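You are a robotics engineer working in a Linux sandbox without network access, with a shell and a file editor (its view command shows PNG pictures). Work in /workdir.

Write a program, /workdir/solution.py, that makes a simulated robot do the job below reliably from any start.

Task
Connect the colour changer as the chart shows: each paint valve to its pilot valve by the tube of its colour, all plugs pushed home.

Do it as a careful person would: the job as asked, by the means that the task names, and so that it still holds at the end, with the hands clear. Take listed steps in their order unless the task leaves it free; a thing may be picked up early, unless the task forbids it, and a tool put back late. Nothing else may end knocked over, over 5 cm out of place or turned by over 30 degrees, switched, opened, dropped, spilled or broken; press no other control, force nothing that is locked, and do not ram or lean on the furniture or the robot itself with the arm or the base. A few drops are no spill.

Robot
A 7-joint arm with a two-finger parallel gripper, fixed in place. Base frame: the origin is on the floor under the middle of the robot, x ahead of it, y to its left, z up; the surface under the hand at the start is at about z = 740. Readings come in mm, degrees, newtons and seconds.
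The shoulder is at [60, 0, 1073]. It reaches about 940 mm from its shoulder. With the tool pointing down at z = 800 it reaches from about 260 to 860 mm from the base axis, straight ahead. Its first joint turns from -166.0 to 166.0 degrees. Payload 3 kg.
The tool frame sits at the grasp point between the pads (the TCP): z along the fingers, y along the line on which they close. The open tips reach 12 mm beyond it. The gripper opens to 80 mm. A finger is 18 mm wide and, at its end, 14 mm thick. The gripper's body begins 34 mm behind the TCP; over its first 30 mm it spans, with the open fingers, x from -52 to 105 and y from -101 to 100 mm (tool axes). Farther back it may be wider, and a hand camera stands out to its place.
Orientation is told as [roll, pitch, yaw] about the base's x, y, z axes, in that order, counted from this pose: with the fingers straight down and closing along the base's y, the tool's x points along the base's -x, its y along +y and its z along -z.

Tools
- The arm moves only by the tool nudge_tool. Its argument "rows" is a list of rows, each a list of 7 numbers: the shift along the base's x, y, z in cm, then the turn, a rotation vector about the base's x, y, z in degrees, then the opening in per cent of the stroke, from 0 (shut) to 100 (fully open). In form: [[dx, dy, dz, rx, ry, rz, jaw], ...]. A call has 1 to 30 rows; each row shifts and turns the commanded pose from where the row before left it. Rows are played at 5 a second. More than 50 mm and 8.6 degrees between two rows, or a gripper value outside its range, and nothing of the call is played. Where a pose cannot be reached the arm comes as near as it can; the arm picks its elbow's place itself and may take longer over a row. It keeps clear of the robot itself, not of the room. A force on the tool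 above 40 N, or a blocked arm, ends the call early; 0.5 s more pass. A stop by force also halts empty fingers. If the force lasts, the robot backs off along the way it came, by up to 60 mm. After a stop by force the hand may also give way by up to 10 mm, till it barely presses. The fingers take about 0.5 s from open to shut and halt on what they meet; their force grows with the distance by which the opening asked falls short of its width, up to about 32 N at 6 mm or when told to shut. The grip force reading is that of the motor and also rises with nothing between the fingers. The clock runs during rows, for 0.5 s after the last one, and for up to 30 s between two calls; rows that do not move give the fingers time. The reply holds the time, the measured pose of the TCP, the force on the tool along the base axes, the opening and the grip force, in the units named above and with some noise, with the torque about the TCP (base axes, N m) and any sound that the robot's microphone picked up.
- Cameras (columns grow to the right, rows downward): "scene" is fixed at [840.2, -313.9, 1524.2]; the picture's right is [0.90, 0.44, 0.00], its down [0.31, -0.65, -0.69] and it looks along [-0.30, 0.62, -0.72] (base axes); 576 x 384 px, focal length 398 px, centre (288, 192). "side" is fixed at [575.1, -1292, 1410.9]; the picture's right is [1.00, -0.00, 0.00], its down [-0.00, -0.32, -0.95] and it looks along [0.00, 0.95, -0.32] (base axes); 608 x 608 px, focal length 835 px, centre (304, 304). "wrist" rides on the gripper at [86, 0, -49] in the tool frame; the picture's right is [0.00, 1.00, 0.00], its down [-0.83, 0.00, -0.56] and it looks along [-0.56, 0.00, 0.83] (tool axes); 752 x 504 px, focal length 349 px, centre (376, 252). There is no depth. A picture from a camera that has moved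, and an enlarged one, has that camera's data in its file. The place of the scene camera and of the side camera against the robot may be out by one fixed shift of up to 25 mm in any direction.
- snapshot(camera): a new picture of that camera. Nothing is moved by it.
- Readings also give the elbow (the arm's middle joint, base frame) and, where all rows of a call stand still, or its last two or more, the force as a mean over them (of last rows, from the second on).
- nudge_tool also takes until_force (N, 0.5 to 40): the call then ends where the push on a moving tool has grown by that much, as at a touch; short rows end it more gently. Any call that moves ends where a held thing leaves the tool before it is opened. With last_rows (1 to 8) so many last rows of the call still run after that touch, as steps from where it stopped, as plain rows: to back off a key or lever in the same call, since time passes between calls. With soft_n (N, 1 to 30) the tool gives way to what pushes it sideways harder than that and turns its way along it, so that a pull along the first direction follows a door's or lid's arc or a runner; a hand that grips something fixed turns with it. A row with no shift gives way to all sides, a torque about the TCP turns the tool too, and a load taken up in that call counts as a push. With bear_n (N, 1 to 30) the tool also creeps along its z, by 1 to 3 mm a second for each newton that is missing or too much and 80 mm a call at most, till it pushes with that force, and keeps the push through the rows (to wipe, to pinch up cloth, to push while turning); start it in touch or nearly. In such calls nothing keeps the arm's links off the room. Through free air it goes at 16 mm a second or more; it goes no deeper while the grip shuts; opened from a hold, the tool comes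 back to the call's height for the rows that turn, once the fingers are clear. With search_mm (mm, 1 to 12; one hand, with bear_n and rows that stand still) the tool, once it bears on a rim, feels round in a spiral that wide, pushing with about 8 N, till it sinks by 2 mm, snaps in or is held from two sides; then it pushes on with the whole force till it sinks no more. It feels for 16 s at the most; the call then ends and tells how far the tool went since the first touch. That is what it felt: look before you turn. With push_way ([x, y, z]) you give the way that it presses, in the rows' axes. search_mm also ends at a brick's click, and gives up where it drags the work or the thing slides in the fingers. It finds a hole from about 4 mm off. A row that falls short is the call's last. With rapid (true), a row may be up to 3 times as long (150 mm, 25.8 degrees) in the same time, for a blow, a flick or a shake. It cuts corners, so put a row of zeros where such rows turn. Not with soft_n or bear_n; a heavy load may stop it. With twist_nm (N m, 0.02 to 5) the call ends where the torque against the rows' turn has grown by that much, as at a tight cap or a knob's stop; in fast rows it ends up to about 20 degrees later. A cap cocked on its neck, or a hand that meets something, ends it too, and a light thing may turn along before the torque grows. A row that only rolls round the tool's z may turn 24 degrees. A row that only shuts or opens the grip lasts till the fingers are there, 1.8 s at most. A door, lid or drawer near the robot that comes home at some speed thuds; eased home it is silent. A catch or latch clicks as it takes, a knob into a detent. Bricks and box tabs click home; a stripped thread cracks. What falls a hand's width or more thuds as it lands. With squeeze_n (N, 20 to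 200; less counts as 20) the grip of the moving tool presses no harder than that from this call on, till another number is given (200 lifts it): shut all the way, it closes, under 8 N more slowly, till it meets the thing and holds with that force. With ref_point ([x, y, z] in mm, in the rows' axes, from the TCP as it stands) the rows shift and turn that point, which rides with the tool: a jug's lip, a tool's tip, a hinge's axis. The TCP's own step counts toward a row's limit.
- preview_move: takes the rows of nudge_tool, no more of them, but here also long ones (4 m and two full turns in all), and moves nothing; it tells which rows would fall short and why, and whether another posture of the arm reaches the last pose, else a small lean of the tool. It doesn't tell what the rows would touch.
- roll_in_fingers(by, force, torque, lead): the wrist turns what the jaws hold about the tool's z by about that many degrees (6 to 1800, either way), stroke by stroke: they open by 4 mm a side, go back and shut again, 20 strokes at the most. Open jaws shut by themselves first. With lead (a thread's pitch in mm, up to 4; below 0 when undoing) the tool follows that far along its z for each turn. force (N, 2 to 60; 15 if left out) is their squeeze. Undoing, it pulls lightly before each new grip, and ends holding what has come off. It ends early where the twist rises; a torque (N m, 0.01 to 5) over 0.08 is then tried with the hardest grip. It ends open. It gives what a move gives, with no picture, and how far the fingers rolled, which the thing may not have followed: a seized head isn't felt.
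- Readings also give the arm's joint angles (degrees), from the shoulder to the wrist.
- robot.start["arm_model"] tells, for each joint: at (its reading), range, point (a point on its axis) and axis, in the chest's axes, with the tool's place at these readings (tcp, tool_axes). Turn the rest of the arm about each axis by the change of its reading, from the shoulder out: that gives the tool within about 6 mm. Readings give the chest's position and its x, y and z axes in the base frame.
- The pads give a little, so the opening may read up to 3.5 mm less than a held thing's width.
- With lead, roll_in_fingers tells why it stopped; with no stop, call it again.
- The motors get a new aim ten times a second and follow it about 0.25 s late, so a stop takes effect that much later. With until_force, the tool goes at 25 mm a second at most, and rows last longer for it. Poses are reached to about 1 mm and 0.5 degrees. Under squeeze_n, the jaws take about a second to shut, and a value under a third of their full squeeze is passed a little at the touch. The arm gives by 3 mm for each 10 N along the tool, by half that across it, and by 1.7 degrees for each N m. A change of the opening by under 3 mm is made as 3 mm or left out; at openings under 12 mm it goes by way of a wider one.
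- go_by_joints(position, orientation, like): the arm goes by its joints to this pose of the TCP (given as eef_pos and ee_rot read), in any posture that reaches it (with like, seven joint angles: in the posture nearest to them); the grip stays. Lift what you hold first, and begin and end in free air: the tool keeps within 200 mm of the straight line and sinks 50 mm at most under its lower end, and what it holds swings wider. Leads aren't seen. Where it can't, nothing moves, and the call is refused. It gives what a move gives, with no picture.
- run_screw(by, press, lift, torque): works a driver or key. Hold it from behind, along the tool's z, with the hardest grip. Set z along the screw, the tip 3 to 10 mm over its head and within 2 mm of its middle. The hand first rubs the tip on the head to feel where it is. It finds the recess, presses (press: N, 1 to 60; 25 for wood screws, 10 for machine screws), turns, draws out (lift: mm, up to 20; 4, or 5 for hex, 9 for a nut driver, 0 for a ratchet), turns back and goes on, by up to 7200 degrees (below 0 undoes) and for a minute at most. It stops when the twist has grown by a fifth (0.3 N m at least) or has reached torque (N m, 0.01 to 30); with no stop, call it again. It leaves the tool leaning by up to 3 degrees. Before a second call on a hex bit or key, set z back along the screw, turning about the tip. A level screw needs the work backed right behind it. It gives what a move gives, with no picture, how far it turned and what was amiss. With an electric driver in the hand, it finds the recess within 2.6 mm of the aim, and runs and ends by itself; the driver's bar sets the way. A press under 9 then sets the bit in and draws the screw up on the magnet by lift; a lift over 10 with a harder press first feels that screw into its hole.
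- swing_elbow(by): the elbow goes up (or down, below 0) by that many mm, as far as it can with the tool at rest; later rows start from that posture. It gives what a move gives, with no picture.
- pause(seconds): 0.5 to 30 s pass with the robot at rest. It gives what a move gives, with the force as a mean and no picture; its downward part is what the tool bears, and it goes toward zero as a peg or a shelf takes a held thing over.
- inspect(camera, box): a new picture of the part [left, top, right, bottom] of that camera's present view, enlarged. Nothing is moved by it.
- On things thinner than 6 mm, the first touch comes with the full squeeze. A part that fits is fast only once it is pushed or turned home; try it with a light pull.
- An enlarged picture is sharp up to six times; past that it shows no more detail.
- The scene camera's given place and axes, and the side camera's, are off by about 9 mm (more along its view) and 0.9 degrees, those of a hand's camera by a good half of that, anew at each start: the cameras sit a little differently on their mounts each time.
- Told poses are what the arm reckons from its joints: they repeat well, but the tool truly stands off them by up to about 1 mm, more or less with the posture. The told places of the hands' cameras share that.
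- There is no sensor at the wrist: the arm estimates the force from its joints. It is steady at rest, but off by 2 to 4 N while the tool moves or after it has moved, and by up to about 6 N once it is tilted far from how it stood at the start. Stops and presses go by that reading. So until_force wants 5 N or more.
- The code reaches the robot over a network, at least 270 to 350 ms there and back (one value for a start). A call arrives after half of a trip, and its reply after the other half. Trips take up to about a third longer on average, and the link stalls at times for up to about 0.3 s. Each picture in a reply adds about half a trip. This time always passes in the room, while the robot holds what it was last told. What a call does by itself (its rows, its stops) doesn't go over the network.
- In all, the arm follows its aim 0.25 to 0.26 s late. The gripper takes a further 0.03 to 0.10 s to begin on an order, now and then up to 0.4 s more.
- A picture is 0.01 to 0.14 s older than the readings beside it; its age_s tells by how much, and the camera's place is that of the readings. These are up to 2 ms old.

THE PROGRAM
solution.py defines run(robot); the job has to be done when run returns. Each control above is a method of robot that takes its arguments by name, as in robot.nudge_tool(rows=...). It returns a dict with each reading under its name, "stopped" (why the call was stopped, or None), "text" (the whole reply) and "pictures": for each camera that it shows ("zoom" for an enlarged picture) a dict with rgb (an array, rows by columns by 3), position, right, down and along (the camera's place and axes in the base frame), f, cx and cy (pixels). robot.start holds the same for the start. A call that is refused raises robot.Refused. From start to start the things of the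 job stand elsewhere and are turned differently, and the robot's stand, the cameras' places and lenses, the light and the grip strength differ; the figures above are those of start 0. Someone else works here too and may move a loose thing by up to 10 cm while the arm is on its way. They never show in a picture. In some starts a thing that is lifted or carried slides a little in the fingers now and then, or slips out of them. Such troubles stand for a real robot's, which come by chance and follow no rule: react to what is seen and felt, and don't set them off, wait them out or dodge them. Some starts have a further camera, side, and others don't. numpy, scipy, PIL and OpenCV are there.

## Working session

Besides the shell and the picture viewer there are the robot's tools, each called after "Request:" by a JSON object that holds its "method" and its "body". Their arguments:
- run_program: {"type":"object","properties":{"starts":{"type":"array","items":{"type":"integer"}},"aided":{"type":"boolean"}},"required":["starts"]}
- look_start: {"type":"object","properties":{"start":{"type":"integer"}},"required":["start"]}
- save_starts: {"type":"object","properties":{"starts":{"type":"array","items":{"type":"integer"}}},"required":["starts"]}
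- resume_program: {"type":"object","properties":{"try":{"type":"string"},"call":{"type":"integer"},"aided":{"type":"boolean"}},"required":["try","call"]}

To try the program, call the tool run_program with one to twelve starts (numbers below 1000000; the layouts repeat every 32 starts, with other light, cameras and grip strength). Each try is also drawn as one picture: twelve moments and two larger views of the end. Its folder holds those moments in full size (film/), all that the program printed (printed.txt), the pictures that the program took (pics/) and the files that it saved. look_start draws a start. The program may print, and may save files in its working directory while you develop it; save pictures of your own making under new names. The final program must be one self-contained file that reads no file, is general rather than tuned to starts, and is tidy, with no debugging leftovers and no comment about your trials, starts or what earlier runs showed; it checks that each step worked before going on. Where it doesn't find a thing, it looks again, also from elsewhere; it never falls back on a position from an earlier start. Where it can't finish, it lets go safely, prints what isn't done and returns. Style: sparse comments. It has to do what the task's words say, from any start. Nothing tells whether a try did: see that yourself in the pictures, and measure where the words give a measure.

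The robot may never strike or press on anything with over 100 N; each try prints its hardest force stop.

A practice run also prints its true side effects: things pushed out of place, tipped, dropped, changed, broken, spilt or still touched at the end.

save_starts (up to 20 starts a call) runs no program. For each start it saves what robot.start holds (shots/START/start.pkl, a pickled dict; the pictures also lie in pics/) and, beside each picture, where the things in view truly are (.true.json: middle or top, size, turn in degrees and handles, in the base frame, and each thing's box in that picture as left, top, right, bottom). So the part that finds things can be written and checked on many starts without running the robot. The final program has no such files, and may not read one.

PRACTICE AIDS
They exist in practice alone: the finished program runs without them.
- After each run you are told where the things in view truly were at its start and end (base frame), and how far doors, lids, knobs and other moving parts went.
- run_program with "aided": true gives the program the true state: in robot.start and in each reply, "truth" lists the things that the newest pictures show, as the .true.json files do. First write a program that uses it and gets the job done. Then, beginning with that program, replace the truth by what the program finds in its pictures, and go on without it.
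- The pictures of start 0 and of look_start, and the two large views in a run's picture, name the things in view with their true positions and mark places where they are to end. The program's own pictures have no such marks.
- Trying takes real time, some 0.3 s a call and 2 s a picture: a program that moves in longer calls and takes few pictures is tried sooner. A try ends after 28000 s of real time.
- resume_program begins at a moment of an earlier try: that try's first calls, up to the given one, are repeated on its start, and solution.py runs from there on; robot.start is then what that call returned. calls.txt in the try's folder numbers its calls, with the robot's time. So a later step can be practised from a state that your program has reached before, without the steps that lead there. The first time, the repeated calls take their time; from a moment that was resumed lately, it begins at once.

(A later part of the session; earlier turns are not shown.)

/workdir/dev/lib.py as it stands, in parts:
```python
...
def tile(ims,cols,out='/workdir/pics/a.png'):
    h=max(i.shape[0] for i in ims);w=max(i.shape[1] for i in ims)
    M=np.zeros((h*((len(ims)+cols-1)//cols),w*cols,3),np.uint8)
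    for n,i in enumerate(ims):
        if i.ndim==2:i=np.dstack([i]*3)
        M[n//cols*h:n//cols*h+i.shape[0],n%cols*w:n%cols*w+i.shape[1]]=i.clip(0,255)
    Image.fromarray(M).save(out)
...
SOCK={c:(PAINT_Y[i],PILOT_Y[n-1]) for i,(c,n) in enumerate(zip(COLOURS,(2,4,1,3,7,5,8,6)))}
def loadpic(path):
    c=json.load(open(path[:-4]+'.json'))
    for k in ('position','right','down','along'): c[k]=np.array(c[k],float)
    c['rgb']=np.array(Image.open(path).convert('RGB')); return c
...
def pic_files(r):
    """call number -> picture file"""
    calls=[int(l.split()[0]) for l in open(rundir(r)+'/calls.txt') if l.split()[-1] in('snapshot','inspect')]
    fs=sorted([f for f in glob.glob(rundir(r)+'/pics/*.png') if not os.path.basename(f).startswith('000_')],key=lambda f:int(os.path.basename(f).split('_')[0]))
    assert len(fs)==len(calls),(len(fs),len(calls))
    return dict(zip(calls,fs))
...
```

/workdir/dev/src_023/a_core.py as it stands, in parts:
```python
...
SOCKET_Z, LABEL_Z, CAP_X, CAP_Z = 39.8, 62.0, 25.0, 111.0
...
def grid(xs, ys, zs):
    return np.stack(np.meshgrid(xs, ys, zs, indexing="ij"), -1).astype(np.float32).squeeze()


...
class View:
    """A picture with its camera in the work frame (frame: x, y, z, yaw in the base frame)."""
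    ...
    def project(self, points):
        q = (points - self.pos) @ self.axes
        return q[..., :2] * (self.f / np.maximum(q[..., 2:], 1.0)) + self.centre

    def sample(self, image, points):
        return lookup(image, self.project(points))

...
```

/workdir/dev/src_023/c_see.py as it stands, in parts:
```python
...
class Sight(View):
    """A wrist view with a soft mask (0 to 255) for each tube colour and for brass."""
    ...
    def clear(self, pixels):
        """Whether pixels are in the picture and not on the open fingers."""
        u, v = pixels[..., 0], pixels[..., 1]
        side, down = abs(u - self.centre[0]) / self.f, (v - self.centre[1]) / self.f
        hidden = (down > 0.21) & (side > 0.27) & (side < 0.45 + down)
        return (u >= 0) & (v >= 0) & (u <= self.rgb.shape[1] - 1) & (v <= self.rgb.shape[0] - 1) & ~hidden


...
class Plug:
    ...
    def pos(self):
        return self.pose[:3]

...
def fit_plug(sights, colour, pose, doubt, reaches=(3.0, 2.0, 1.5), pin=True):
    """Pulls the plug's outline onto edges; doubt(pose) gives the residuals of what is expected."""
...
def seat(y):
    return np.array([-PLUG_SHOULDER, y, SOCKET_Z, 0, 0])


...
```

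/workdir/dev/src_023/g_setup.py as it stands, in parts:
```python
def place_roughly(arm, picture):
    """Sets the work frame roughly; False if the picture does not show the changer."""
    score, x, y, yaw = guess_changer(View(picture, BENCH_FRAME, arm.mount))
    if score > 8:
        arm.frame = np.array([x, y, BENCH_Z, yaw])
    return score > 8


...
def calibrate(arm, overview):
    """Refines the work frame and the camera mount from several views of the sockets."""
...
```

Request:
{"method": "run_program", "body": {"starts": [50037,51030,52026,53001,54007,55016,56000,57003,58008,59003,60028,61021]}}

```text
start 50037: the program ran to its end; ended at 2426 s after 1321 calls; force stops 2, the hardest at 40 N; side effects: none; picture: runs/023_start50037/film.png
truly, at the start (base frame, mm): red tube middle [197.0, 554.0, 743.0]; red plug middle [226.0, 664.0, 746.0], turned -27.0 degrees; red plug middle [269.0, 642.0, 746.0], turned -27.0 degrees; orange tube middle [309.0, 506.0, 743.0]; orange plug middle [344.0, 614.0, 746.0], turned -30.0 degrees; orange plug middle [385.0, 590.0, 746.0], turned -30.0 degrees; yellow tube middle [337.0, 363.0, 743.0]; yellow plug middle [375.0, 470.0, 746.0], turned -32.0 degrees; yellow plug middle [416.0, 444.0, 746.0], turned -32.0 degrees; green tube middle [464.0, 349.0, 745.0]; green plug middle [501.0, 460.0, 746.0], turned -26.0 degrees; green plug middle [529.0, 434.0, 746.0], turned -27.0 degrees; blue tube middle [502.0, 293.0, 744.0]; blue plug middle [549.0, 391.0, 747.0], turned -39.0 degrees; blue plug middle [589.0, 371.0, 746.0], turned -38.0 degrees; purple tube middle [533.0, 172.0, 743.0]
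truly, at the end (base frame, mm): red tube middle [381.0, 501.0, 760.0]; red plug middle [408.0, 623.0, 779.0], turned -46.0 degrees; red plug middle [502.0, 529.0, 779.0], turned -45.0 degrees; orange tube middle [421.0, 460.0, 758.0]; orange plug middle [456.0, 575.0, 780.0], turned -45.0 degrees; orange plug middle [526.0, 505.0, 779.0], turned -46.0 degrees; yellow tube middle [405.0, 499.0, 760.0]; yellow plug middle [384.0, 647.0, 780.0], turned -45.0 degrees; yellow plug middle [550.0, 481.0, 780.0], turned -45.0 degrees; green tube middle [435.0, 457.0, 763.0]; green plug middle [432.0, 599.0, 780.0], turned -46.0 degrees; green plug middle [574.0, 457.0, 779.0], turned -46.0 degrees; blue tube middle [616.0, 284.0, 765.0]; blue plug middle [598.0, 433.0, 779.0], turned -45.0 degrees; blue plug middle [765.0, 267.0, 780.0], turned -45.0 degrees; purple tube middle [594.0, 289.0, 759.0]
All eight tubes are connected as the chart shows.

start 51030: the program ran to its end; ended at 2022 s after 1127 calls; force stops 0; side effects: none; picture: runs/023_start51030/film.png
truly, at the start (base frame, mm): red tube middle [182.0, 403.0, 743.0]; red plug middle [197.0, 513.0, 746.0], turned -26.0 degrees; red plug middle [244.0, 499.0, 746.0], turned -17.0 degrees; orange tube middle [195.0, 369.0, 744.0]; orange plug middle [279.0, 444.0, 747.0], turned -60.0 degrees; orange plug middle [303.0, 403.0, 746.0], turned -60.0 degrees; yellow tube middle [364.0, 136.0, 743.0]; yellow plug middle [392.0, 245.0, 746.0], turned -27.0 degrees; yellow plug middle [435.0, 224.0, 746.0], turned -27.0 degrees; green tube middle [329.0, 284.0, 743.0]; green plug middle [408.0, 365.0, 746.0], turned -57.0 degrees; green plug middle [435.0, 325.0, 746.0], turned -56.0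 degrees; blue tube middle [510.0, 173.0, 743.0]; blue plug middle [538.0, 284.0, 746.0], turned -27.0 degrees; blue plug middle [581.0, 261.0, 746.0], turned -27.0 degrees; purple tube middle [486.0, 68.0, 744.0]
truly, at the end (base frame, mm): red tube middle [345.0, 394.0, 763.0]; red plug middle [373.0, 517.0, 780.0], turned -45.0 degrees; red plug middle [467.0, 423.0, 780.0], turned -45.0 degrees; orange tube middle [379.0, 359.0, 759.0]; orange plug middle [421.0, 469.0, 780.0], turned -45.0 degrees; orange plug middle [491.0, 399.0, 780.0], turned -45.0 degrees; yellow tube middle [366.0, 393.0, 765.0]; yellow plug middle [349.0, 541.0, 780.0], turned -45.0 degrees; yellow plug middle [515.0, 375.0, 780.0], turned -45.0 degrees; green tube middle [399.0, 353.0, 759.0]; green plug middle [397.0, 493.0, 780.0], turned -45.0 degrees; green plug middle [539.0, 351.0, 779.0], turned -45.0 degrees; blue tube middle [578.0, 180.0, 784.0]; blue plug middle [563.0, 327.0, 780.0], turned -45.0 degrees; blue plug middle [729.0, 161.0, 780.0], turned -45.0 degrees; purple tube middle [566.0, 185.0, 773.0]
All eight tubes are connected as the chart shows.

start 52026: the program ran to its end; ended at 2317 s after 1256 calls; force stops 0; side effects: none; picture: runs/023_start52026/film.png
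truly, at the start (base frame, mm): red tube middle [124.0, 430.0, 743.0]; red plug middle [215.0, 496.0, 746.0], turned -66.0 degrees; red plug middle [235.0, 453.0, 746.0], turned -66.0 degrees; orange tube middle [247.0, 332.0, 745.0]; orange plug middle [298.0, 433.0, 746.0], turned -39.0 degrees; orange plug middle [337.0, 401.0, 747.0], turned -39.0 degrees; yellow tube middle [291.0, 385.0, 743.0]; yellow plug middle [389.0, 442.0, 746.0], turned -72.0 degrees; yellow plug middle [404.0, 396.0, 746.0], turned -72.0 degrees; green tube middle [354.0, 317.0, 743.0]; green plug middle [454.0, 370.0, 746.0], turned -74.0 degrees; green plug middle [467.0, 324.0, 746.0], turned -74.0 degrees; blue tube middle [507.0, 156.0, 745.0]; blue plug middle [519.0, 268.0, 746.0], turned -15.0 degrees; blue plug middle [563.0, 255.0, 746.0], turned -17.0 degrees; purple tube middle [514.0, 132.0, 745.0]
truly, at the end (base frame, mm): red tube middle [381.0, 429.0, 764.0]; red plug middle [408.0, 553.0, 780.0], turned -45.0 degrees; red plug middle [502.0, 459.0, 779.0], turned -45.0 degrees; orange tube middle [415.0, 394.0, 762.0]; orange plug middle [526.0, 435.0, 780.0], turned 135.0 degrees; orange plug middle [456.0, 505.0, 780.0], turned 135.0 degrees; yellow tube middle [401.0, 428.0, 766.0]; yellow plug middle [384.0, 577.0, 780.0], turned -45.0 degrees; yellow plug middle [550.0, 411.0, 780.0], turned -45.0 degrees; green tube middle [434.0, 389.0, 760.0]; green plug middle [432.0, 529.0, 780.0], turned -46.0 degrees; green plug middle [574.0, 387.0, 780.0], turned -45.0 degrees; blue tube middle [617.0, 214.0, 764.0]; blue plug middle [765.0, 196.0, 780.0], turned 135.0 degrees; blue plug middle [598.0, 362.0, 779.0], turned 135.0 degrees; purple tube middle [594.0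, 217.0, 762.0]
All eight tubes are connected as the chart shows.

start 53001: the program ran to its end; ended at 2081 s after 1152 calls; force stops 0; side effects: none; picture: runs/023_start53001/film.png
truly, at the start (base frame, mm): red tube middle [173.0, 610.0, 743.0]; red plug middle [268.0, 671.0, 746.0], turned -69.0 degrees; red plug middle [285.0, 626.0, 746.0], turned -69.0 degrees; orange tube middle [287.0, 431.0, 743.0]; orange plug middle [297.0, 543.0, 746.0], turned -18.0 degrees; orange plug middle [343.0, 529.0, 746.0], turned -18.0 degrees; yellow tube middle [342.0, 303.0, 743.0]; yellow plug middle [399.0, 401.0, 746.0], turned -42.0 degrees; yellow plug middle [434.0, 369.0, 746.0], turned -42.0 degrees; green tube middle [456.0, 358.0, 744.0]; green plug middle [493.0, 464.0, 746.0], turned -31.0 degrees; green plug middle [534.0, 439.0, 746.0], turned -31.0 degrees; blue tube middle [524.0, 252.0, 743.0]; blue plug middle [530.0, 367.0, 746.0], turned -15.0 degrees; blue plug middle [576.0, 351.0, 746.0], turned -15.0 degrees; purple tube middle [585.0, 147.0, 745.0]
truly, at the end (base frame, mm): red tube middle [381.0, 501.0, 762.0]; red plug middle [408.0, 623.0, 780.0], turned -45.0 degrees; red plug middle [502.0, 529.0, 780.0], turned -45.0 degrees; orange tube middle [416.0, 464.0, 759.0]; orange plug middle [456.0, 575.0, 780.0], turned -45.0 degrees; orange plug middle [526.0, 505.0, 780.0], turned -45.0 degrees; yellow tube middle [401.0, 500.0, 765.0]; yellow plug middle [384.0, 647.0, 780.0], turned -45.0 degrees; yellow plug middle [550.0, 481.0, 780.0], turned -45.0 degrees; green tube middle [434.0, 459.0, 759.0]; green plug middle [432.0, 599.0, 779.0], turned -45.0 degrees; green plug middle [574.0, 457.0, 780.0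], turned -45.0 degrees; blue tube middle [617.0, 285.0, 763.0]; blue plug middle [598.0, 433.0, 780.0], turned -45.0 degrees; blue plug middle [765.0, 267.0, 780.0], turned -45.0 degrees; purple tube middle [589.0, 294.0, 764.0]
All eight tubes are connected as the chart shows.

start 54007: the program ran to its end; ended at 2637 s after 1394 calls; force stops 3, the hardest at 41 N; side effects: none; picture: runs/023_start54007/film.png
truly, at the start (base frame, mm): red tube middle [298.0, 703.0, 743.0]; red plug middle [324.0, 813.0, 746.0], turned -26.0 degrees; red plug middle [368.0, 792.0, 746.0], turned -26.0 degrees; orange tube middle [289.0, 483.0, 743.0]; orange plug middle [338.0, 586.0, 746.0], turned -38.0 degrees; orange plug middle [376.0, 556.0, 746.0], turned -38.0 degrees; yellow tube middle [382.0, 445.0, 744.0]; yellow plug middle [451.0, 544.0, 746.0], turned -44.0 degrees; yellow plug middle [469.0, 501.0, 746.0], turned -40.0 degrees; green tube middle [418.0, 393.0, 744.0]; green plug middle [493.0, 464.0, 746.0], turned -63.0 degrees; green plug middle [530.0, 438.0, 746.0], turned -59.0 degrees; blue tube middle [565.0, 261.0, 743.0]; blue plug middle [569.0, 375.0, 746.0], turned -14.0 degrees; blue plug middle [615.0, 363.0, 746.0], turned -14.0 degrees; purple tube middle [665.0, 233.0, 744.0]
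truly, at the end (base frame, mm): red tube middle [416.0, 537.0, 760.0]; red plug middle [444.0, 659.0, 780.0], turned -46.0 degrees; red plug middle [538.0, 565.0, 779.0], turned -45.0 degrees; orange tube middle [451.0, 499.0, 760.0]; orange plug middle [492.0, 611.0, 780.0], turned -45.0 degrees; orange plug middle [562.0, 540.0, 779.0], turned -45.0 degrees; yellow tube middle [438.0, 533.0, 766.0]; yellow plug middle [420.0, 683.0, 780.0], turned -45.0 degrees; yellow plug middle [586.0, 516.0, 780.0], turned -45.0 degrees; green tube middle [467.0, 497.0, 759.0]; green plug middle [468.0, 635.0, 780.0], turned -45.0 degrees; green plug middle [610.0, 492.0, 779.0], turned -45.0 degrees; blue tube middle [653.0, 320.0, 761.0]; blue plug middle [634.0, 468.0, 780.0], turned -45.0 degrees; blue plug middle [800.0, 302.0, 780.0], turned -45.0 degrees; purple tube middle [626.0, 328.0, 760.0]
All eight tubes are connected as the chart shows.

start 55016: the program ran to its end; ended at 2539 s after 1392 calls; force stops 1, the hardest at 40 N; side effects: none; picture: runs/023_start55016/film.png
truly, at the start (base frame, mm): red tube middle [280.0, 606.0, 743.0]; red plug middle [302.0, 717.0, 746.0], turned -24.0 degrees; red plug middle [346.0, 698.0, 746.0], turned -24.0 degrees; orange tube middle [266.0, 448.0, 743.0]; orange plug middle [330.0, 541.0, 746.0], turned -47.0 degrees; orange plug middle [363.0, 507.0, 746.0], turned -47.0 degrees; yellow tube middle [348.0, 318.0, 743.0]; yellow plug middle [402.0, 417.0, 746.0], turned -40.0 degrees; yellow plug middle [438.0, 386.0, 746.0], turned -40.0 degrees; green tube middle [390.0, 250.0, 743.0]; green plug middle [465.0, 335.0, 746.0], turned -54.0 degrees; green plug middle [493.0, 296.0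, 746.0], turned -54.0 degrees; blue tube middle [480.0, 245.0, 743.0]; blue plug middle [555.0, 333.0, 746.0], turned -58.0 degrees; blue plug middle [580.0, 292.0, 746.0], turned -58.0 degrees; purple tube middle [598.0, 126.0, 744.0]
truly, at the end (base frame, mm): red tube middle [381.0, 431.0, 762.0]; red plug middle [408.0, 553.0, 780.0], turned -45.0 degrees; red plug middle [502.0, 459.0, 780.0], turned -45.0 degrees; orange tube middle [416.0, 393.0, 760.0]; orange plug middle [456.0, 504.0, 779.0], turned -45.0 degrees; orange plug middle [526.0, 434.0, 779.0], turned -45.0 degrees; yellow tube middle [403.0, 429.0, 760.0]; yellow plug middle [384.0, 577.0, 780.0], turned -45.0 degrees; yellow plug middle [550.0, 410.0, 779.0], turned -45.0 degrees; green tube middle [434.0, 388.0, 760.0]; green plug middle [432.0, 528.0, 779.0], turned -46.0 degrees; green plug middle [574.0, 386.0, 780.0], turned -45.0 degrees; blue tube middle [619.0, 212.0, 762.0]; blue plug middle [599.0, 362.0, 780.0], turned -45.0 degrees; blue plug middle [765.0, 196.0, 780.0], turned -45.0 degrees; purple tube middle [594.0, 217.0, 763.0]
All eight tubes are connected as the chart shows.

start 56000: the program ran to its end; ended at 1928 s after 1114 calls; force stops 4, the hardest at 46 N; side effects: none; picture: runs/023_start56000/film.png
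truly, at the start (base frame, mm): red tube middle [255.0, 347.0, 742.0]; red plug middle [307.0, 447.0, 746.0], turned -39.0 degrees; red plug middle [344.0, 417.0, 746.0], turned -39.0 degrees; orange tube middle [409.0, 408.0, 744.0]; orange plug middle [424.0, 524.0, 746.0], turned -19.0 degrees; orange plug middle [466.0, 501.0, 746.0], turned -19.0 degrees; yellow tube middle [450.0, 349.0, 745.0]; yellow plug middle [493.0, 450.0, 746.0], turned -36.0 degrees; yellow plug middle [533.0, 428.0, 746.0], turned -35.0 degrees; green tube middle [487.0, 274.0, 744.0]; green plug middle [588.0, 323.0, 746.0], turned -74.0 degrees; green plug middle [601.0, 277.0, 747.0], turned -78.0 degrees; blue tube middle [608.0, 223.0, 743.0]; blue plug middle [657.0, 328.0, 746.0], turned -47.0 degrees; blue plug middle [690.0, 293.0, 746.0], turned -47.0 degrees; purple tube middle [669.0, 170.0, 743.0]
truly, at the end (base frame, mm): red tube middle [487.0, 395.0, 760.0]; red plug middle [514.0, 517.0, 780.0], turned -45.0 degrees; red plug middle [608.0, 423.0, 779.0], turned -45.0 degrees; orange tube middle [522.0, 357.0, 760.0]; orange plug middle [562.0, 469.0, 780.0], turned -46.0 degrees; orange plug middle [632.0, 399.0, 780.0], turned -45.0 degrees; yellow tube middle [508.0, 392.0, 767.0]; yellow plug middle [490.0, 541.0, 779.0], turned -45.0 degrees; yellow plug middle [656.0, 375.0, 780.0], turned -45.0 degrees; green tube middle [540.0, 353.0, 760.0]; green plug middle [538.0, 493.0, 780.0], turned -45.0 degrees; green plug middle [680.0, 351.0, 779.0], turned -45.0 degrees; blue tube middle [727.0, 176.0, 764.0]; blue plug middle [705.0, 327.0, 780.0], turned -45.0 degrees; blue plug middle [871.0, 161.0, 780.0], turned -45.0 degrees; purple tube middle [701.0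, 182.0, 760.0]
All eight tubes are connected as the chart shows.

start 57003: the program ran to its end; ended at 2089 s after 1135 calls; force stops 4, the hardest at 43 N; side effects: none; picture: runs/023_start57003/film.png
truly, at the start (base frame, mm): red tube middle [299.0, 518.0, 744.0]; red plug middle [316.0, 636.0, 746.0], turned -19.0 degrees; red plug middle [357.0, 608.0, 746.0], turned -17.0 degrees; orange tube middle [342.0, 468.0, 744.0]; orange plug middle [381.0, 571.0, 746.0], turned -34.0 degrees; orange plug middle [422.0, 551.0, 746.0], turned -34.0 degrees; yellow tube middle [408.0, 437.0, 744.0]; yellow plug middle [472.0, 532.0, 746.0], turned -46.0 degrees; yellow plug middle [503.0, 494.0, 747.0], turned -48.0 degrees; green tube middle [438.0, 415.0, 743.0]; green plug middle [546.0, 457.0, 746.0], turned -82.0 degrees; green plug middle [548.0, 409.0, 746.0], turned -75.0 degrees; blue tube middle [579.0, 279.0, 746.0]; blue plug middle [630.0, 382.0, 746.0], turned -35.0 degrees; blue plug middle [663.0, 352.0, 746.0], turned -41.0 degrees; purple tube middle [605.0, 210.0, 744.0]
truly, at the end (base frame, mm): red tube middle [452.0, 501.0, 760.0]; red plug middle [479.0, 623.0, 780.0], turned -45.0 degrees; red plug middle [573.0, 529.0, 780.0], turned -45.0 degrees; orange tube middle [484.0, 466.0, 760.0]; orange plug middle [527.0, 575.0, 779.0], turned -45.0 degrees; orange plug middle [597.0, 505.0, 780.0], turned -45.0 degrees; yellow tube middle [473.0, 500.0, 760.0]; yellow plug middle [455.0, 647.0, 780.0], turned -45.0 degrees; yellow plug middle [621.0, 481.0, 780.0], turned -45.0 degrees; green tube middle [505.0, 460.0, 760.0]; green plug middle [503.0, 599.0, 780.0], turned -45.0 degrees; green plug middle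 [645.0, 457.0, 780.0], turned -45.0 degrees; blue tube middle [688.0, 285.0, 760.0]; blue plug middle [669.0, 433.0, 780.0], turned -45.0 degrees; blue plug middle [835.0, 267.0, 780.0], turned -45.0 degrees; purple tube middle [662.0, 292.0, 760.0]
All eight tubes are connected as the chart shows.

start 58008: the program ran to its end; ended at 2388 s after 1279 calls; force stops 0; side effects: none; picture: runs/023_start58008/film.png
truly, at the start (base frame, mm): red tube middle [269.0, 490.0, 743.0]; red plug middle [296.0, 600.0, 746.0], turned -26.0 degrees; red plug middle [339.0, 579.0, 746.0], turned -26.0 degrees; orange tube middle [288.0, 302.0, 742.0]; orange plug middle [372.0, 377.0, 746.0], turned -60.0 degrees; orange plug middle [396.0, 336.0, 746.0], turned -60.0 degrees; yellow tube middle [445.0, 329.0, 744.0]; yellow plug middle [489.0, 428.0, 746.0], turned -37.0 degrees; yellow plug middle [512.0, 421.0, 747.0], turned -25.0 degrees; green tube middle [484.0, 308.0, 744.0]; green plug middle [585.0, 375.0, 746.0], turned -63.0 degrees; green plug middle [587.0, 328.0, 746.0], turned -64.0 degrees; blue tube middle [568.0, 190.0, 743.0]; blue plug middle [624.0, 289.0, 746.0], turned -42.0 degrees; blue plug middle [660.0, 257.0, 746.0], turned -42.0 degrees; purple tube middle [567.0, 91.0, 744.0]
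truly, at the end (base frame, mm): red tube middle [451.0, 430.0, 761.0]; red plug middle [479.0, 553.0, 779.0], turned -45.0 degrees; red plug middle [573.0, 458.0, 779.0], turned -45.0 degrees; orange tube middle [487.0, 393.0, 759.0]; orange plug middle [527.0, 504.0, 780.0], turned -45.0 degrees; orange plug middle [597.0, 434.0, 779.0], turned -45.0 degrees; yellow tube middle [474.0, 428.0, 759.0]; yellow plug middle [455.0, 577.0, 779.0], turned -45.0 degrees; yellow plug middle [621.0, 410.0, 779.0], turned -45.0 degrees; green tube middle [503.0, 389.0, 765.0]; green plug middle [503.0, 529.0, 780.0], turned -45.0 degrees; green plug middle [645.0, 386.0, 779.0], turned -45.0 degrees; blue tube middle [692.0, 210.0, 762.0]; blue plug middle [669.0, 362.0, 779.0], turned -45.0 degrees; blue plug middle [835.0, 196.0, 780.0], turned -45.0 degrees; purple tube middle [665.0, 217.0, 761.0]
All eight tubes are connected as the chart shows.

start 59003: the program ran to its end; ended at 1933 s after 1089 calls; force stops 1, the hardest at 40 N; side effects: none; picture: runs/023_start59003/film.png
truly, at the start (base frame, mm): red tube middle [267.0, 656.0, 743.0]; red plug middle [291.0, 767.0, 746.0], turned -25.0 degrees; red plug middle [335.0, 746.0, 746.0], turned -25.0 degrees; orange tube middle [246.0, 577.0, 744.0]; orange plug middle [325.0, 657.0, 747.0], turned -57.0 degrees; orange plug middle [354.0, 616.0, 746.0], turned -58.0 degrees; yellow tube middle [286.0, 335.0, 743.0]; yellow plug middle [350.0, 429.0, 746.0], turned -47.0 degrees; yellow plug middle [383.0, 394.0, 746.0], turned -47.0 degrees; green tube middle [329.0, 451.0, 747.0]; green plug middle [371.0, 555.0, 746.0], turned -35.0 degrees; green plug middle [410.0, 528.0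, 746.0], turned -35.0 degrees; blue tube middle [420.0, 395.0, 743.0]; blue plug middle [493.0, 487.0, 746.0], turned -68.0 degrees; blue plug middle [511.0, 443.0, 746.0], turned -68.0 degrees; purple tube middle [492.0, 245.0, 743.0]
truly, at the end (base frame, mm): red tube middle [346.0, 536.0, 761.0]; red plug middle [373.0, 659.0, 780.0], turned -46.0 degrees; red plug middle [467.0, 565.0, 780.0], turned -45.0 degrees; orange tube middle [380.0, 499.0, 762.0]; orange plug middle [421.0, 611.0, 780.0], turned -45.0 degrees; orange plug middle [491.0, 541.0, 780.0], turned -45.0 degrees; yellow tube middle [366.0, 535.0, 762.0]; yellow plug middle [349.0, 683.0, 780.0], turned -45.0 degrees; yellow plug middle [515.0, 517.0, 780.0], turned -45.0 degrees; green tube middle [399.0, 494.0, 761.0]; green plug middle [397.0, 635.0, 779.0], turned -45.0 degrees; green plug middle [539.0, 493.0, 780.0], turned -45.0 degrees; blue tube middle [582.0, 320.0, 765.0]; blue plug middle [563.0, 469.0, 780.0], turned -45.0 degrees; blue plug middle [729.0, 303.0, 780.0], turned -45.0 degrees; purple tube middle [548.0, 338.0, 763.0]
All eight tubes are connected as the chart shows.

start 60028: the program ran to its end; ended at 1781 s after 1034 calls; force stops 2, the hardest at 45 N; side effects: none; picture: runs/023_start60028/film.png
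truly, at the start (base frame, mm): red tube middle [216.0, 398.0, 743.0]; red plug middle [300.0, 473.0, 746.0], turned -60.0 degrees; red plug middle [324.0, 431.0, 746.0], turned -60.0 degrees; orange tube middle [303.0, 304.0, 742.0]; orange plug middle [385.0, 382.0, 746.0], turned -59.0 degrees; orange plug middle [410.0, 341.0, 747.0], turned -58.0 degrees; yellow tube middle [425.0, 346.0, 743.0]; yellow plug middle [497.0, 433.0, 746.0], turned -51.0 degrees; yellow plug middle [527.0, 396.0, 746.0], turned -51.0 degrees; green tube middle [513.0, 194.0, 743.0]; green plug middle [524.0, 307.0, 746.0], turned -18.0 degrees; green plug middle [570.0, 292.0, 746.0], turned -18.0 degrees; blue tube middle [576.0, 225.0, 743.0]; blue plug middle [624.0, 330.0, 746.0], turned -66.0 degrees; blue plug middle [643.0, 286.0, 746.0], turned -66.0 degrees; purple tube middle [665.0, 151.0, 743.0]
truly, at the end (base frame, mm): red tube middle [487.0, 395.0, 761.0]; red plug middle [514.0, 517.0, 780.0], turned -45.0 degrees; red plug middle [608.0, 423.0, 779.0], turned -46.0 degrees; orange tube middle [519.0, 361.0, 760.0]; orange plug middle [562.0, 469.0, 779.0], turned -45.0 degrees; orange plug middle [632.0, 399.0, 780.0], turned -45.0 degrees; yellow tube middle [508.0, 395.0, 760.0]; yellow plug middle [490.0, 541.0, 779.0], turned -45.0 degrees; yellow plug middle [656.0, 375.0, 780.0], turned -45.0 degrees; green tube middle [540.0, 353.0, 759.0]; green plug middle [538.0, 493.0, 779.0], turned -45.0 degrees; green plug middle [680.0, 351.0, 779.0], turned -46.0 degrees; blue tube middle [732.0, 174.0, 766.0]; blue plug middle [705.0, 327.0, 780.0], turned -45.0 degrees; blue plug middle [871.0, 161.0, 780.0], turned -45.0 degrees; purple tube middle [703.0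, 180.0, 759.0]
All eight tubes are connected as the chart shows.

start 61021: the program ran to its end; ended at 2296 s after 1318 calls; force stops 1, the hardest at 40 N; side effects: none; picture: runs/023_start61021/film.png
truly, at the start (base frame, mm): red tube middle [154.0, 337.0, 743.0]; red plug middle [210.0, 435.0, 746.0], turned -42.0 degrees; red plug middle [247.0, 403.0, 747.0], turned -43.0 degrees; orange tube middle [241.0, 394.0, 743.0]; orange plug middle [302.0, 489.0, 746.0], turned -45.0 degrees; orange plug middle [336.0, 455.0, 746.0], turned -45.0 degrees; yellow tube middle [255.0, 309.0, 744.0]; yellow plug middle [347.0, 374.0, 746.0], turned -67.0 degrees; yellow plug middle [367.0, 328.0, 747.0], turned -69.0 degrees; green tube middle [360.0, 321.0, 743.0]; green plug middle [441.0, 400.0, 746.0], turned -58.0 degrees; green plug middle [468.0, 360.0, 746.0], turned -58.0 degrees; blue tube middle [524.0, 157.0, 743.0]; blue plug middle [541.0, 269.0, 746.0], turned -21.0 degrees; blue plug middle [586.0, 253.0, 746.0], turned -21.0 degrees; purple tube middle [497.0, 58.0, 744.0]
truly, at the end (base frame, mm): red tube middle [347.0, 394.0, 760.0]; red plug middle [373.0, 517.0, 779.0], turned -45.0 degrees; red plug middle [467.0, 423.0, 780.0], turned -45.0 degrees; orange tube middle [378.0, 360.0, 760.0]; orange plug middle [421.0, 469.0, 779.0], turned -45.0 degrees; orange plug middle [491.0, 399.0, 779.0], turned -45.0 degrees; yellow tube middle [367.0, 392.0, 766.0]; yellow plug middle [349.0, 541.0, 780.0], turned -45.0 degrees; yellow plug middle [515.0, 375.0, 780.0], turned -45.0 degrees; green tube middle [399.0, 353.0, 759.0]; green plug middle [397.0, 493.0, 780.0], turned -45.0 degrees; green plug middle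 [539.0, 351.0, 779.0], turned -45.0 degrees; blue tube middle [583.0, 179.0, 760.0]; blue plug middle [563.0, 327.0, 780.0], turned -45.0 degrees; blue plug middle [729.0, 161.0, 780.0], turned -45.0 degrees; purple tube middle [559.0, 182.0, 761.0]
All eight tubes are connected as the chart shows.
```

```bash
cd /workdir/dev; cat > t34.py <<'EOF'
from lib import *
import lib
lib.LOG=lambda *a: None
rows=[]
for d in sorted(glob.glob(f'/workdir/runs/{sys.argv[1]}_start*')):
    r=os.path.basename(d); F=list(pic_files(r).values()); pics=[loadpic(f) for f in F[:7]]
    class A:
        mount=np.zeros(6); it=iter(pics[1:])
        def view(s,p): return View(p,s.frame,s.mount)
        def picture_from(s,*a): return next(s.it)
    a=A(); place_roughly(a,pics[0]); calibrate(a,pics[0])
    S=[Sight(loadpic(f),a.frame,a.mount) for f in F[-8:]]; gaps=[]; row=[]
    for y,c in sorted((y,c) for c,ys in SOCK.items() for y in ys):
        near=[s for s in S if s.clear(s.project(seat(y)[:3]))]
        pose,sup=fit_plug(near,c,seat(y),lambda p:(p-seat(y))*[0.02,0.3,8,0.1,1],pin=False)
        gaps.append(seat(y)[0]-pose[0])
        s=min(near,key=lambda s:np.hypot(s.pos[0],s.pos[1]-y))
        row.append(s.sample(s.rgb,grid(np.arange(-44,32,.5),y+np.arange(-17,17,.3),SOCKET_Z)))
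    rows+=row; print(r[9:],np.array(gaps))
tile(rows,16)
EOF
python3 t34.py 023
```

```text
50037 [-0.3  0.6 -1.7 -0.4 -1.7 -0.5 -0.   0.7 -0.4 -1.3 -1.2 -0.5 -0.9 -0.5 -0.5 -1.9]
51030 [-1.1  0.3 -1.8 -0.5 -2.  -0.1  0.4 -0.3 -0.3 -1.5 -1.5 -0.5 -1.8 -0.8 -0.6 -1.5]
52026 [ 0.1  0.8 -1.8 -0.3 -1.8 -0.3 -0.3  0.  -0.4 -1.1 -1.3 -0.5 -1.4 -0.3 -0.8 -1.5]
53001 [-0.1  0.2 -2.  -0.4 -2.  -0.4  1.   0.  -0.8 -1.7 -1.4 -0.8 -0.9 -0.9 -1.2 -1.9]
54007 [-0.7  0.6 -2.5 -0.7 -2.  -0.6 -0.4  0.  -0.9 -2.  -1.8 -0.8 -1.1 -0.4 -1.  -1.8]
55016 [-0.7  0.5 -2.2 -1.2 -2.2 -0.6  0.4 -0.7 -0.8 -1.7 -1.4 -0.7 -1.2 -0.5 -0.8 -1.9]
56000 [-0.   0.7 -1.7 -0.1 -2.1 -0.7  0.8 -0.4 -0.5 -0.9 -1.3 -0.6 -1.6 -0.3 -1.  -1.6]
57003 [-0.6  0.9 -2.4 -1.  -2.3 -0.6  1.1 -0.2 -0.8 -1.4 -1.4 -0.5 -1.1 -0.8 -0.5 -1.6]
58008 [-1.3 -0.4 -2.4 -1.  -2.2 -0.7  0.  -0.5 -1.  -1.6 -1.7 -0.5 -1.9 -0.9 -1.1 -1.5]
59003 [-0.1  0.1 -2.2 -1.2 -2.2 -0.5  0.5 -0.5 -0.7 -1.8 -1.6 -0.5 -1.6 -0.8 -1.2 -1.8]
60028 [-0.4  0.2 -1.6  0.1 -2.2 -0.2  0.8 -0.3 -0.4 -1.6 -1.4 -0.3 -0.9 -0.6 -0.5 -2. ]
61021 [ 0.   0.3 -1.5 -0.5 -1.6 -0.4  0.7  0.3 -0.1 -1.1 -1.2 -0.6 -0.9 -0.3 -0.6 -1.5]
```

View /workdir/pics/a.png

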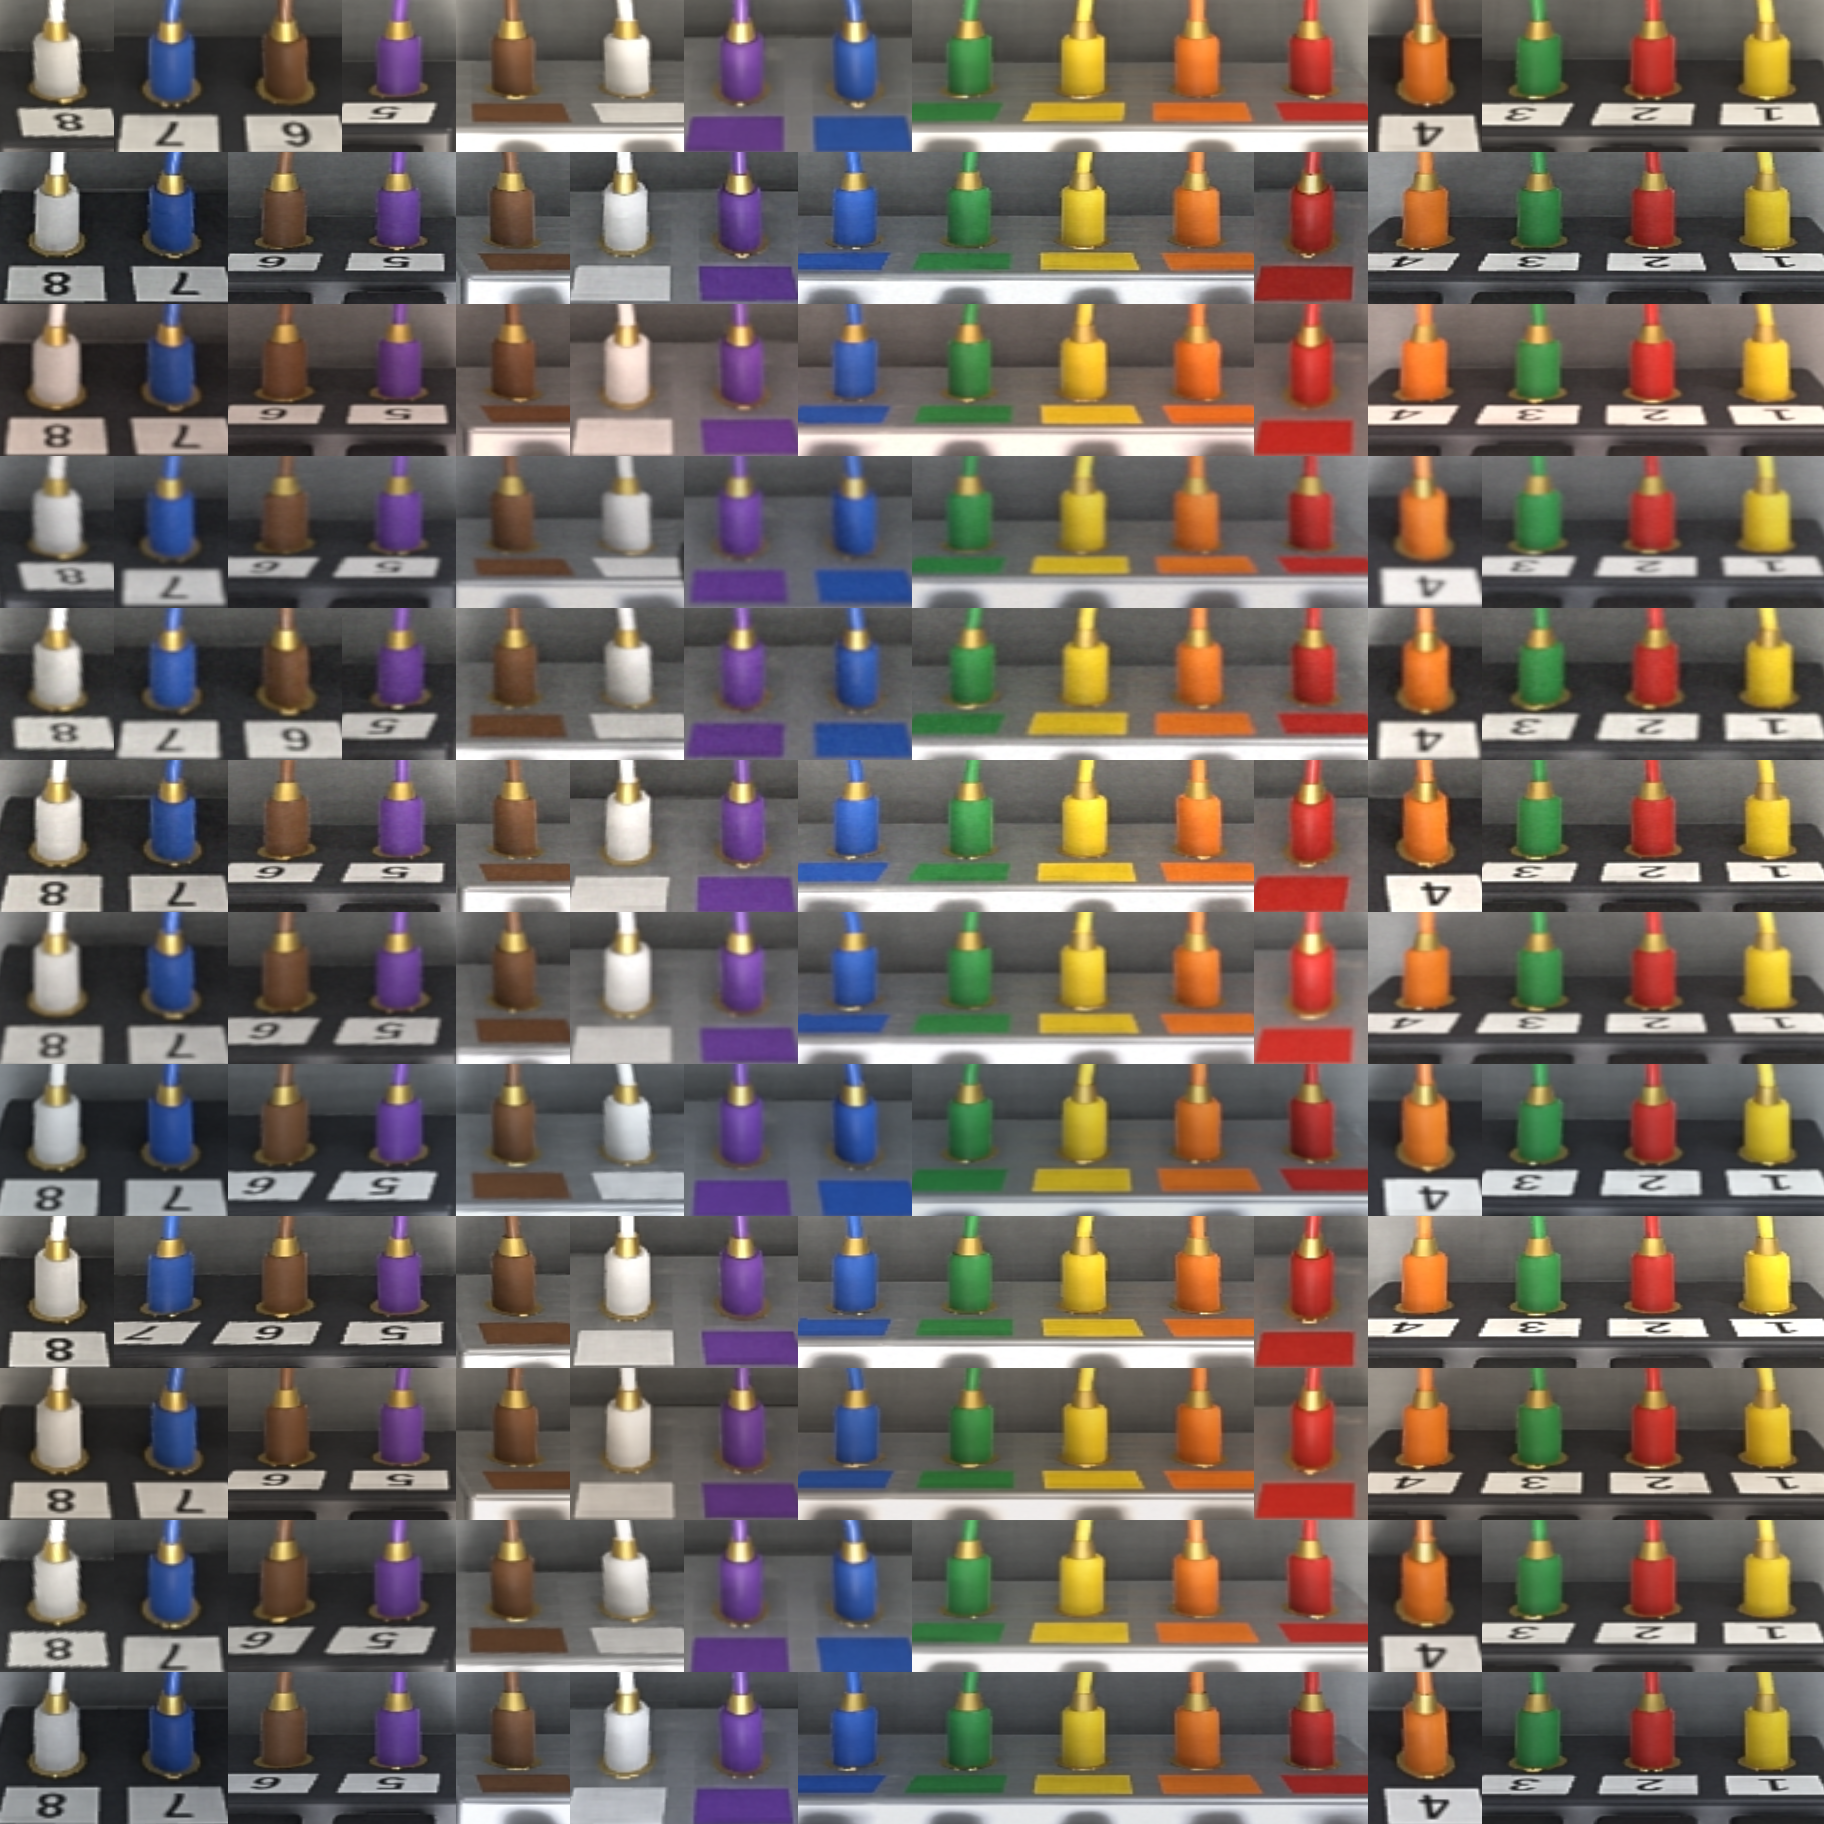

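```bash
cd /workdir && md5sum solution.py dev/solution_final_023.py && wc -l solution.py && python3 dev/lint.py; grep -nE "open\(|truth|pickle|imwrite|\.save\(|np\.load|import os|import sys" solution.py; echo ---; grep -n "print(" solution.py; echo ---; grep -n "#" solution.py | head -60; ls
```

```text
25a99002f464c6da83156db8302ba132  solution.py
25a99002f464c6da83156db8302ba132  dev/solution_final_023.py
1641 solution.py
unused def run
unused name BANDS 210
undefined set()
blank ok []
---
1632:        print("All eight tubes are connected as the chart shows.")
1641:        print(f"Not done: {', '.join(left) or 'the last check of the plugs'} ({reason}).")
---
18:# The colour changer
26:# A plug's pin, barrel and ferrule: (rear, front, rear radius, front radius) from the barrel's middle
32:# The arm
652:# A tube with its two plugs as a chain of links on the bench
765:# The hand's way in laying out a hanging tube that is held by its bow or by a plug: (ahead, aside, z)
1387:        # Sockets whose plug is known to be in, was heard to snap, has had its last press
__pycache__
dev
pics
runs
shots
solution.py
src
start0
```

```bash
cd /workdir && tail -n 150 solution.py
```

```text
            if "snap" in arm.heard:
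                lead, rises = 8, (0,)

    def push_home(self, y, line):
        """Pushes the held plug home, rocking it if it binds, and opens the fingers."""
        arm = self.arm
        self.push(line, 11)
        if "snap" not in arm.heard and y not in self.latched:
            self.push(line, 13.5, (0, 2.5, -2.5, 0))
        if "snap" in arm.heard:
            self.latched.add(y)
            self.seated.add(y)
        arm.move(arm.pos + [1, 0, 0], step=5)
        arm.move(opening=max(arm.width + 7, 19))

    def press(self, y):
        """Takes a fresh grip on the plug in a socket and pushes it home; False if none is felt."""
        arm, grasp = self.arm, seated_grasp(y)
        arm.ease_to(grasp.pos, grasp.axes)
        if np.linalg.norm(arm.pos - grasp.pos) > 3:
            return False
        arm.move(opening=0, rest=1)
        arm.heard.discard("snap")
        if not 9 < arm.width < 17:
            return False
        self.push_home(y, arm.pos)
        return True

    def last_press(self, y):
        arm, grasp = self.arm, seated_grasp(y)
        arm.travel(np.r_[grasp.hover[:2], 150], grasp.axes)
        if not (arm.settle(grasp.hover, grasp.axes, opening=grasp.opening) and self.press(y)):
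            self.seated.discard(y)
        elif y in self.latched:
            self.pressed.add(y)
        self.let_go()

    def probe(self, mouth):
        """How far the held plug's pin goes in from that place of the tool."""
        arm, near = self.arm, mouth - [6, 0, 0]
        arm.follow([(np.r_[near[0] - 5, line[1:]], None) for line in (arm.pos, mouth)], step=8)
        arm.settle(near, step=8)
        if abs(arm.pos - near)[1:].max() > 0.5:
            arm.settle(near)
        for _ in range(2):
            arm.move(mouth + [9, 0, 0], step=2, until_force=12)
            if arm.pos[0] > mouth[0] + 4:
                break
        return arm.pos[0] - mouth[0]

    def enter(self, move):
        """Sets the held plug's pin into its socket; returns a point on the line to push along, or None."""
        arm, grasp, y, axes = self.arm, move.grasp, move.socket, tool_axes(0, LEAN)
        ahead = ((move.plug.pos - grasp.pos) @ heading(grasp.yaw, grasp.lean - LEAN)
                 + abs(wrap(grasp.yaw - move.plug.pose[3])) / 8)
        held = np.array([ahead, 0, -GRIP_ABOVE])
        front = np.array([-14 - PLUG_TIP, y, SOCKET_Z - 17]) - held
        arm.move(np.r_[front[:2], 65], axes)
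        for rises in ((0, 2.4, -2.4, 4.8), (0, -4.8, 1.2, -1.2, 7.2)):
            if not arm.settle(front, axes, step=12) or not self.holds_plug():
                return None
            close_up = arm.robot.inspect(camera="wrist", box=BETWEEN_FINGERS)["pictures"]["zoom"]
            plug, hole = find_held(arm.view(close_up), arm.pos + held, y)
            mouth, line = (arm.pos + hole - plug.along(part) for part in (PLUG_TIP, -3.0))
            depths = []
            for rise in rises:
                depths.append(self.probe(mouth + rise * UP))
                if depths[-1] > min(4.5, min(depths) + 3.5) or "snap" in arm.heard:
                    return line
                if np.ptp(depths) > 3.5 and self.probe(mouth + rises[np.argmax(depths)] * UP) > min(depths) + 3:
                    return line
            arm.move(mouth - [12, 0, 0], step=5)
        return None

    def connect(self, move):
        arm, y = self.arm, move.socket
        carried = arm.follow(move.poses(), step=20) and self.holds_plug()
        line = self.enter(move) if carried else None
        if line is not None:
            self.latched.discard(y)
            self.push_home(y, line)
            for _ in range(2):
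                if y in self.latched or not self.press(y):
                    break
            self.let_go()
        elif arm.width > 2:
            if carried:
                arm.follow(move.poses()[::-1] + [(move.grasp.pos + 20 * UP, None)], step=20)
            self.lay_down()
        else:
            self.let_go()

    def survey(self, planner):
        """Looks the bench over and returns the next move, or None."""
        if "pop" in self.arm.heard:
            self.seated.clear()
            self.pressed.clear()
        self.arm.heard.clear()
        sights, found = [], []
        for look in (self.overhead, self.aslant):
            more = look()
            sights += more
            found = find_plugs(more, self.sockets, self.seated, found)
            plugs = join_up(sights, found)
            move = planner.choose(plugs)
            if len(found) == len(SOCKET_Y) or move and move.socket is not None:
                break
        self.seated = {plug.socket for plug in found} - {None}
        return move

    def work(self):
        arm = self.arm
        calibrate(arm, find_changer(arm))
        self.sockets = read_wiring(arm)
        planner, idle = Planner(arm, self.sockets), 0
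        while idle < 5 and len(planner.tried) < 90:
            move = self.survey(planner)
            idle = 0 if move else idle + 1
            if move:
                planner.tried.append(move)
                self.pressed.clear()
                if not self.pick(move):
                    continue
                if move.socket is None:
                    self.shift(move)
                else:
                    self.connect(move)
            elif self.seated == set(SOCKET_Y):
                if self.pressed == self.seated:
                    return
                for y in sorted(self.seated - self.pressed):
                    self.last_press(y)
        raise GiveUp("no further plug could be brought home")


def run(robot):
    arm = Arm(robot)
    job = Job(arm)
    try:
        job.work()
        print("All eight tubes are connected as the chart shows.")
    except (GiveUp, robot.Refused) as reason:
        if arm.opening < 5 and arm.pos[0] < -40:
            job.lay_down()
        elif arm.pos[2] < 100:
            job.let_go()
        arm.move(np.r_[arm.pos[:2], max(arm.pos[2], 180)])
        home = job.latched & job.seated
        left = [colour for colour in COLOURS if not home.issuperset(job.sockets.get(colour, [None]))]
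        print(f"Not done: {', '.join(left) or 'the last check of the plugs'} ({reason}).")
```

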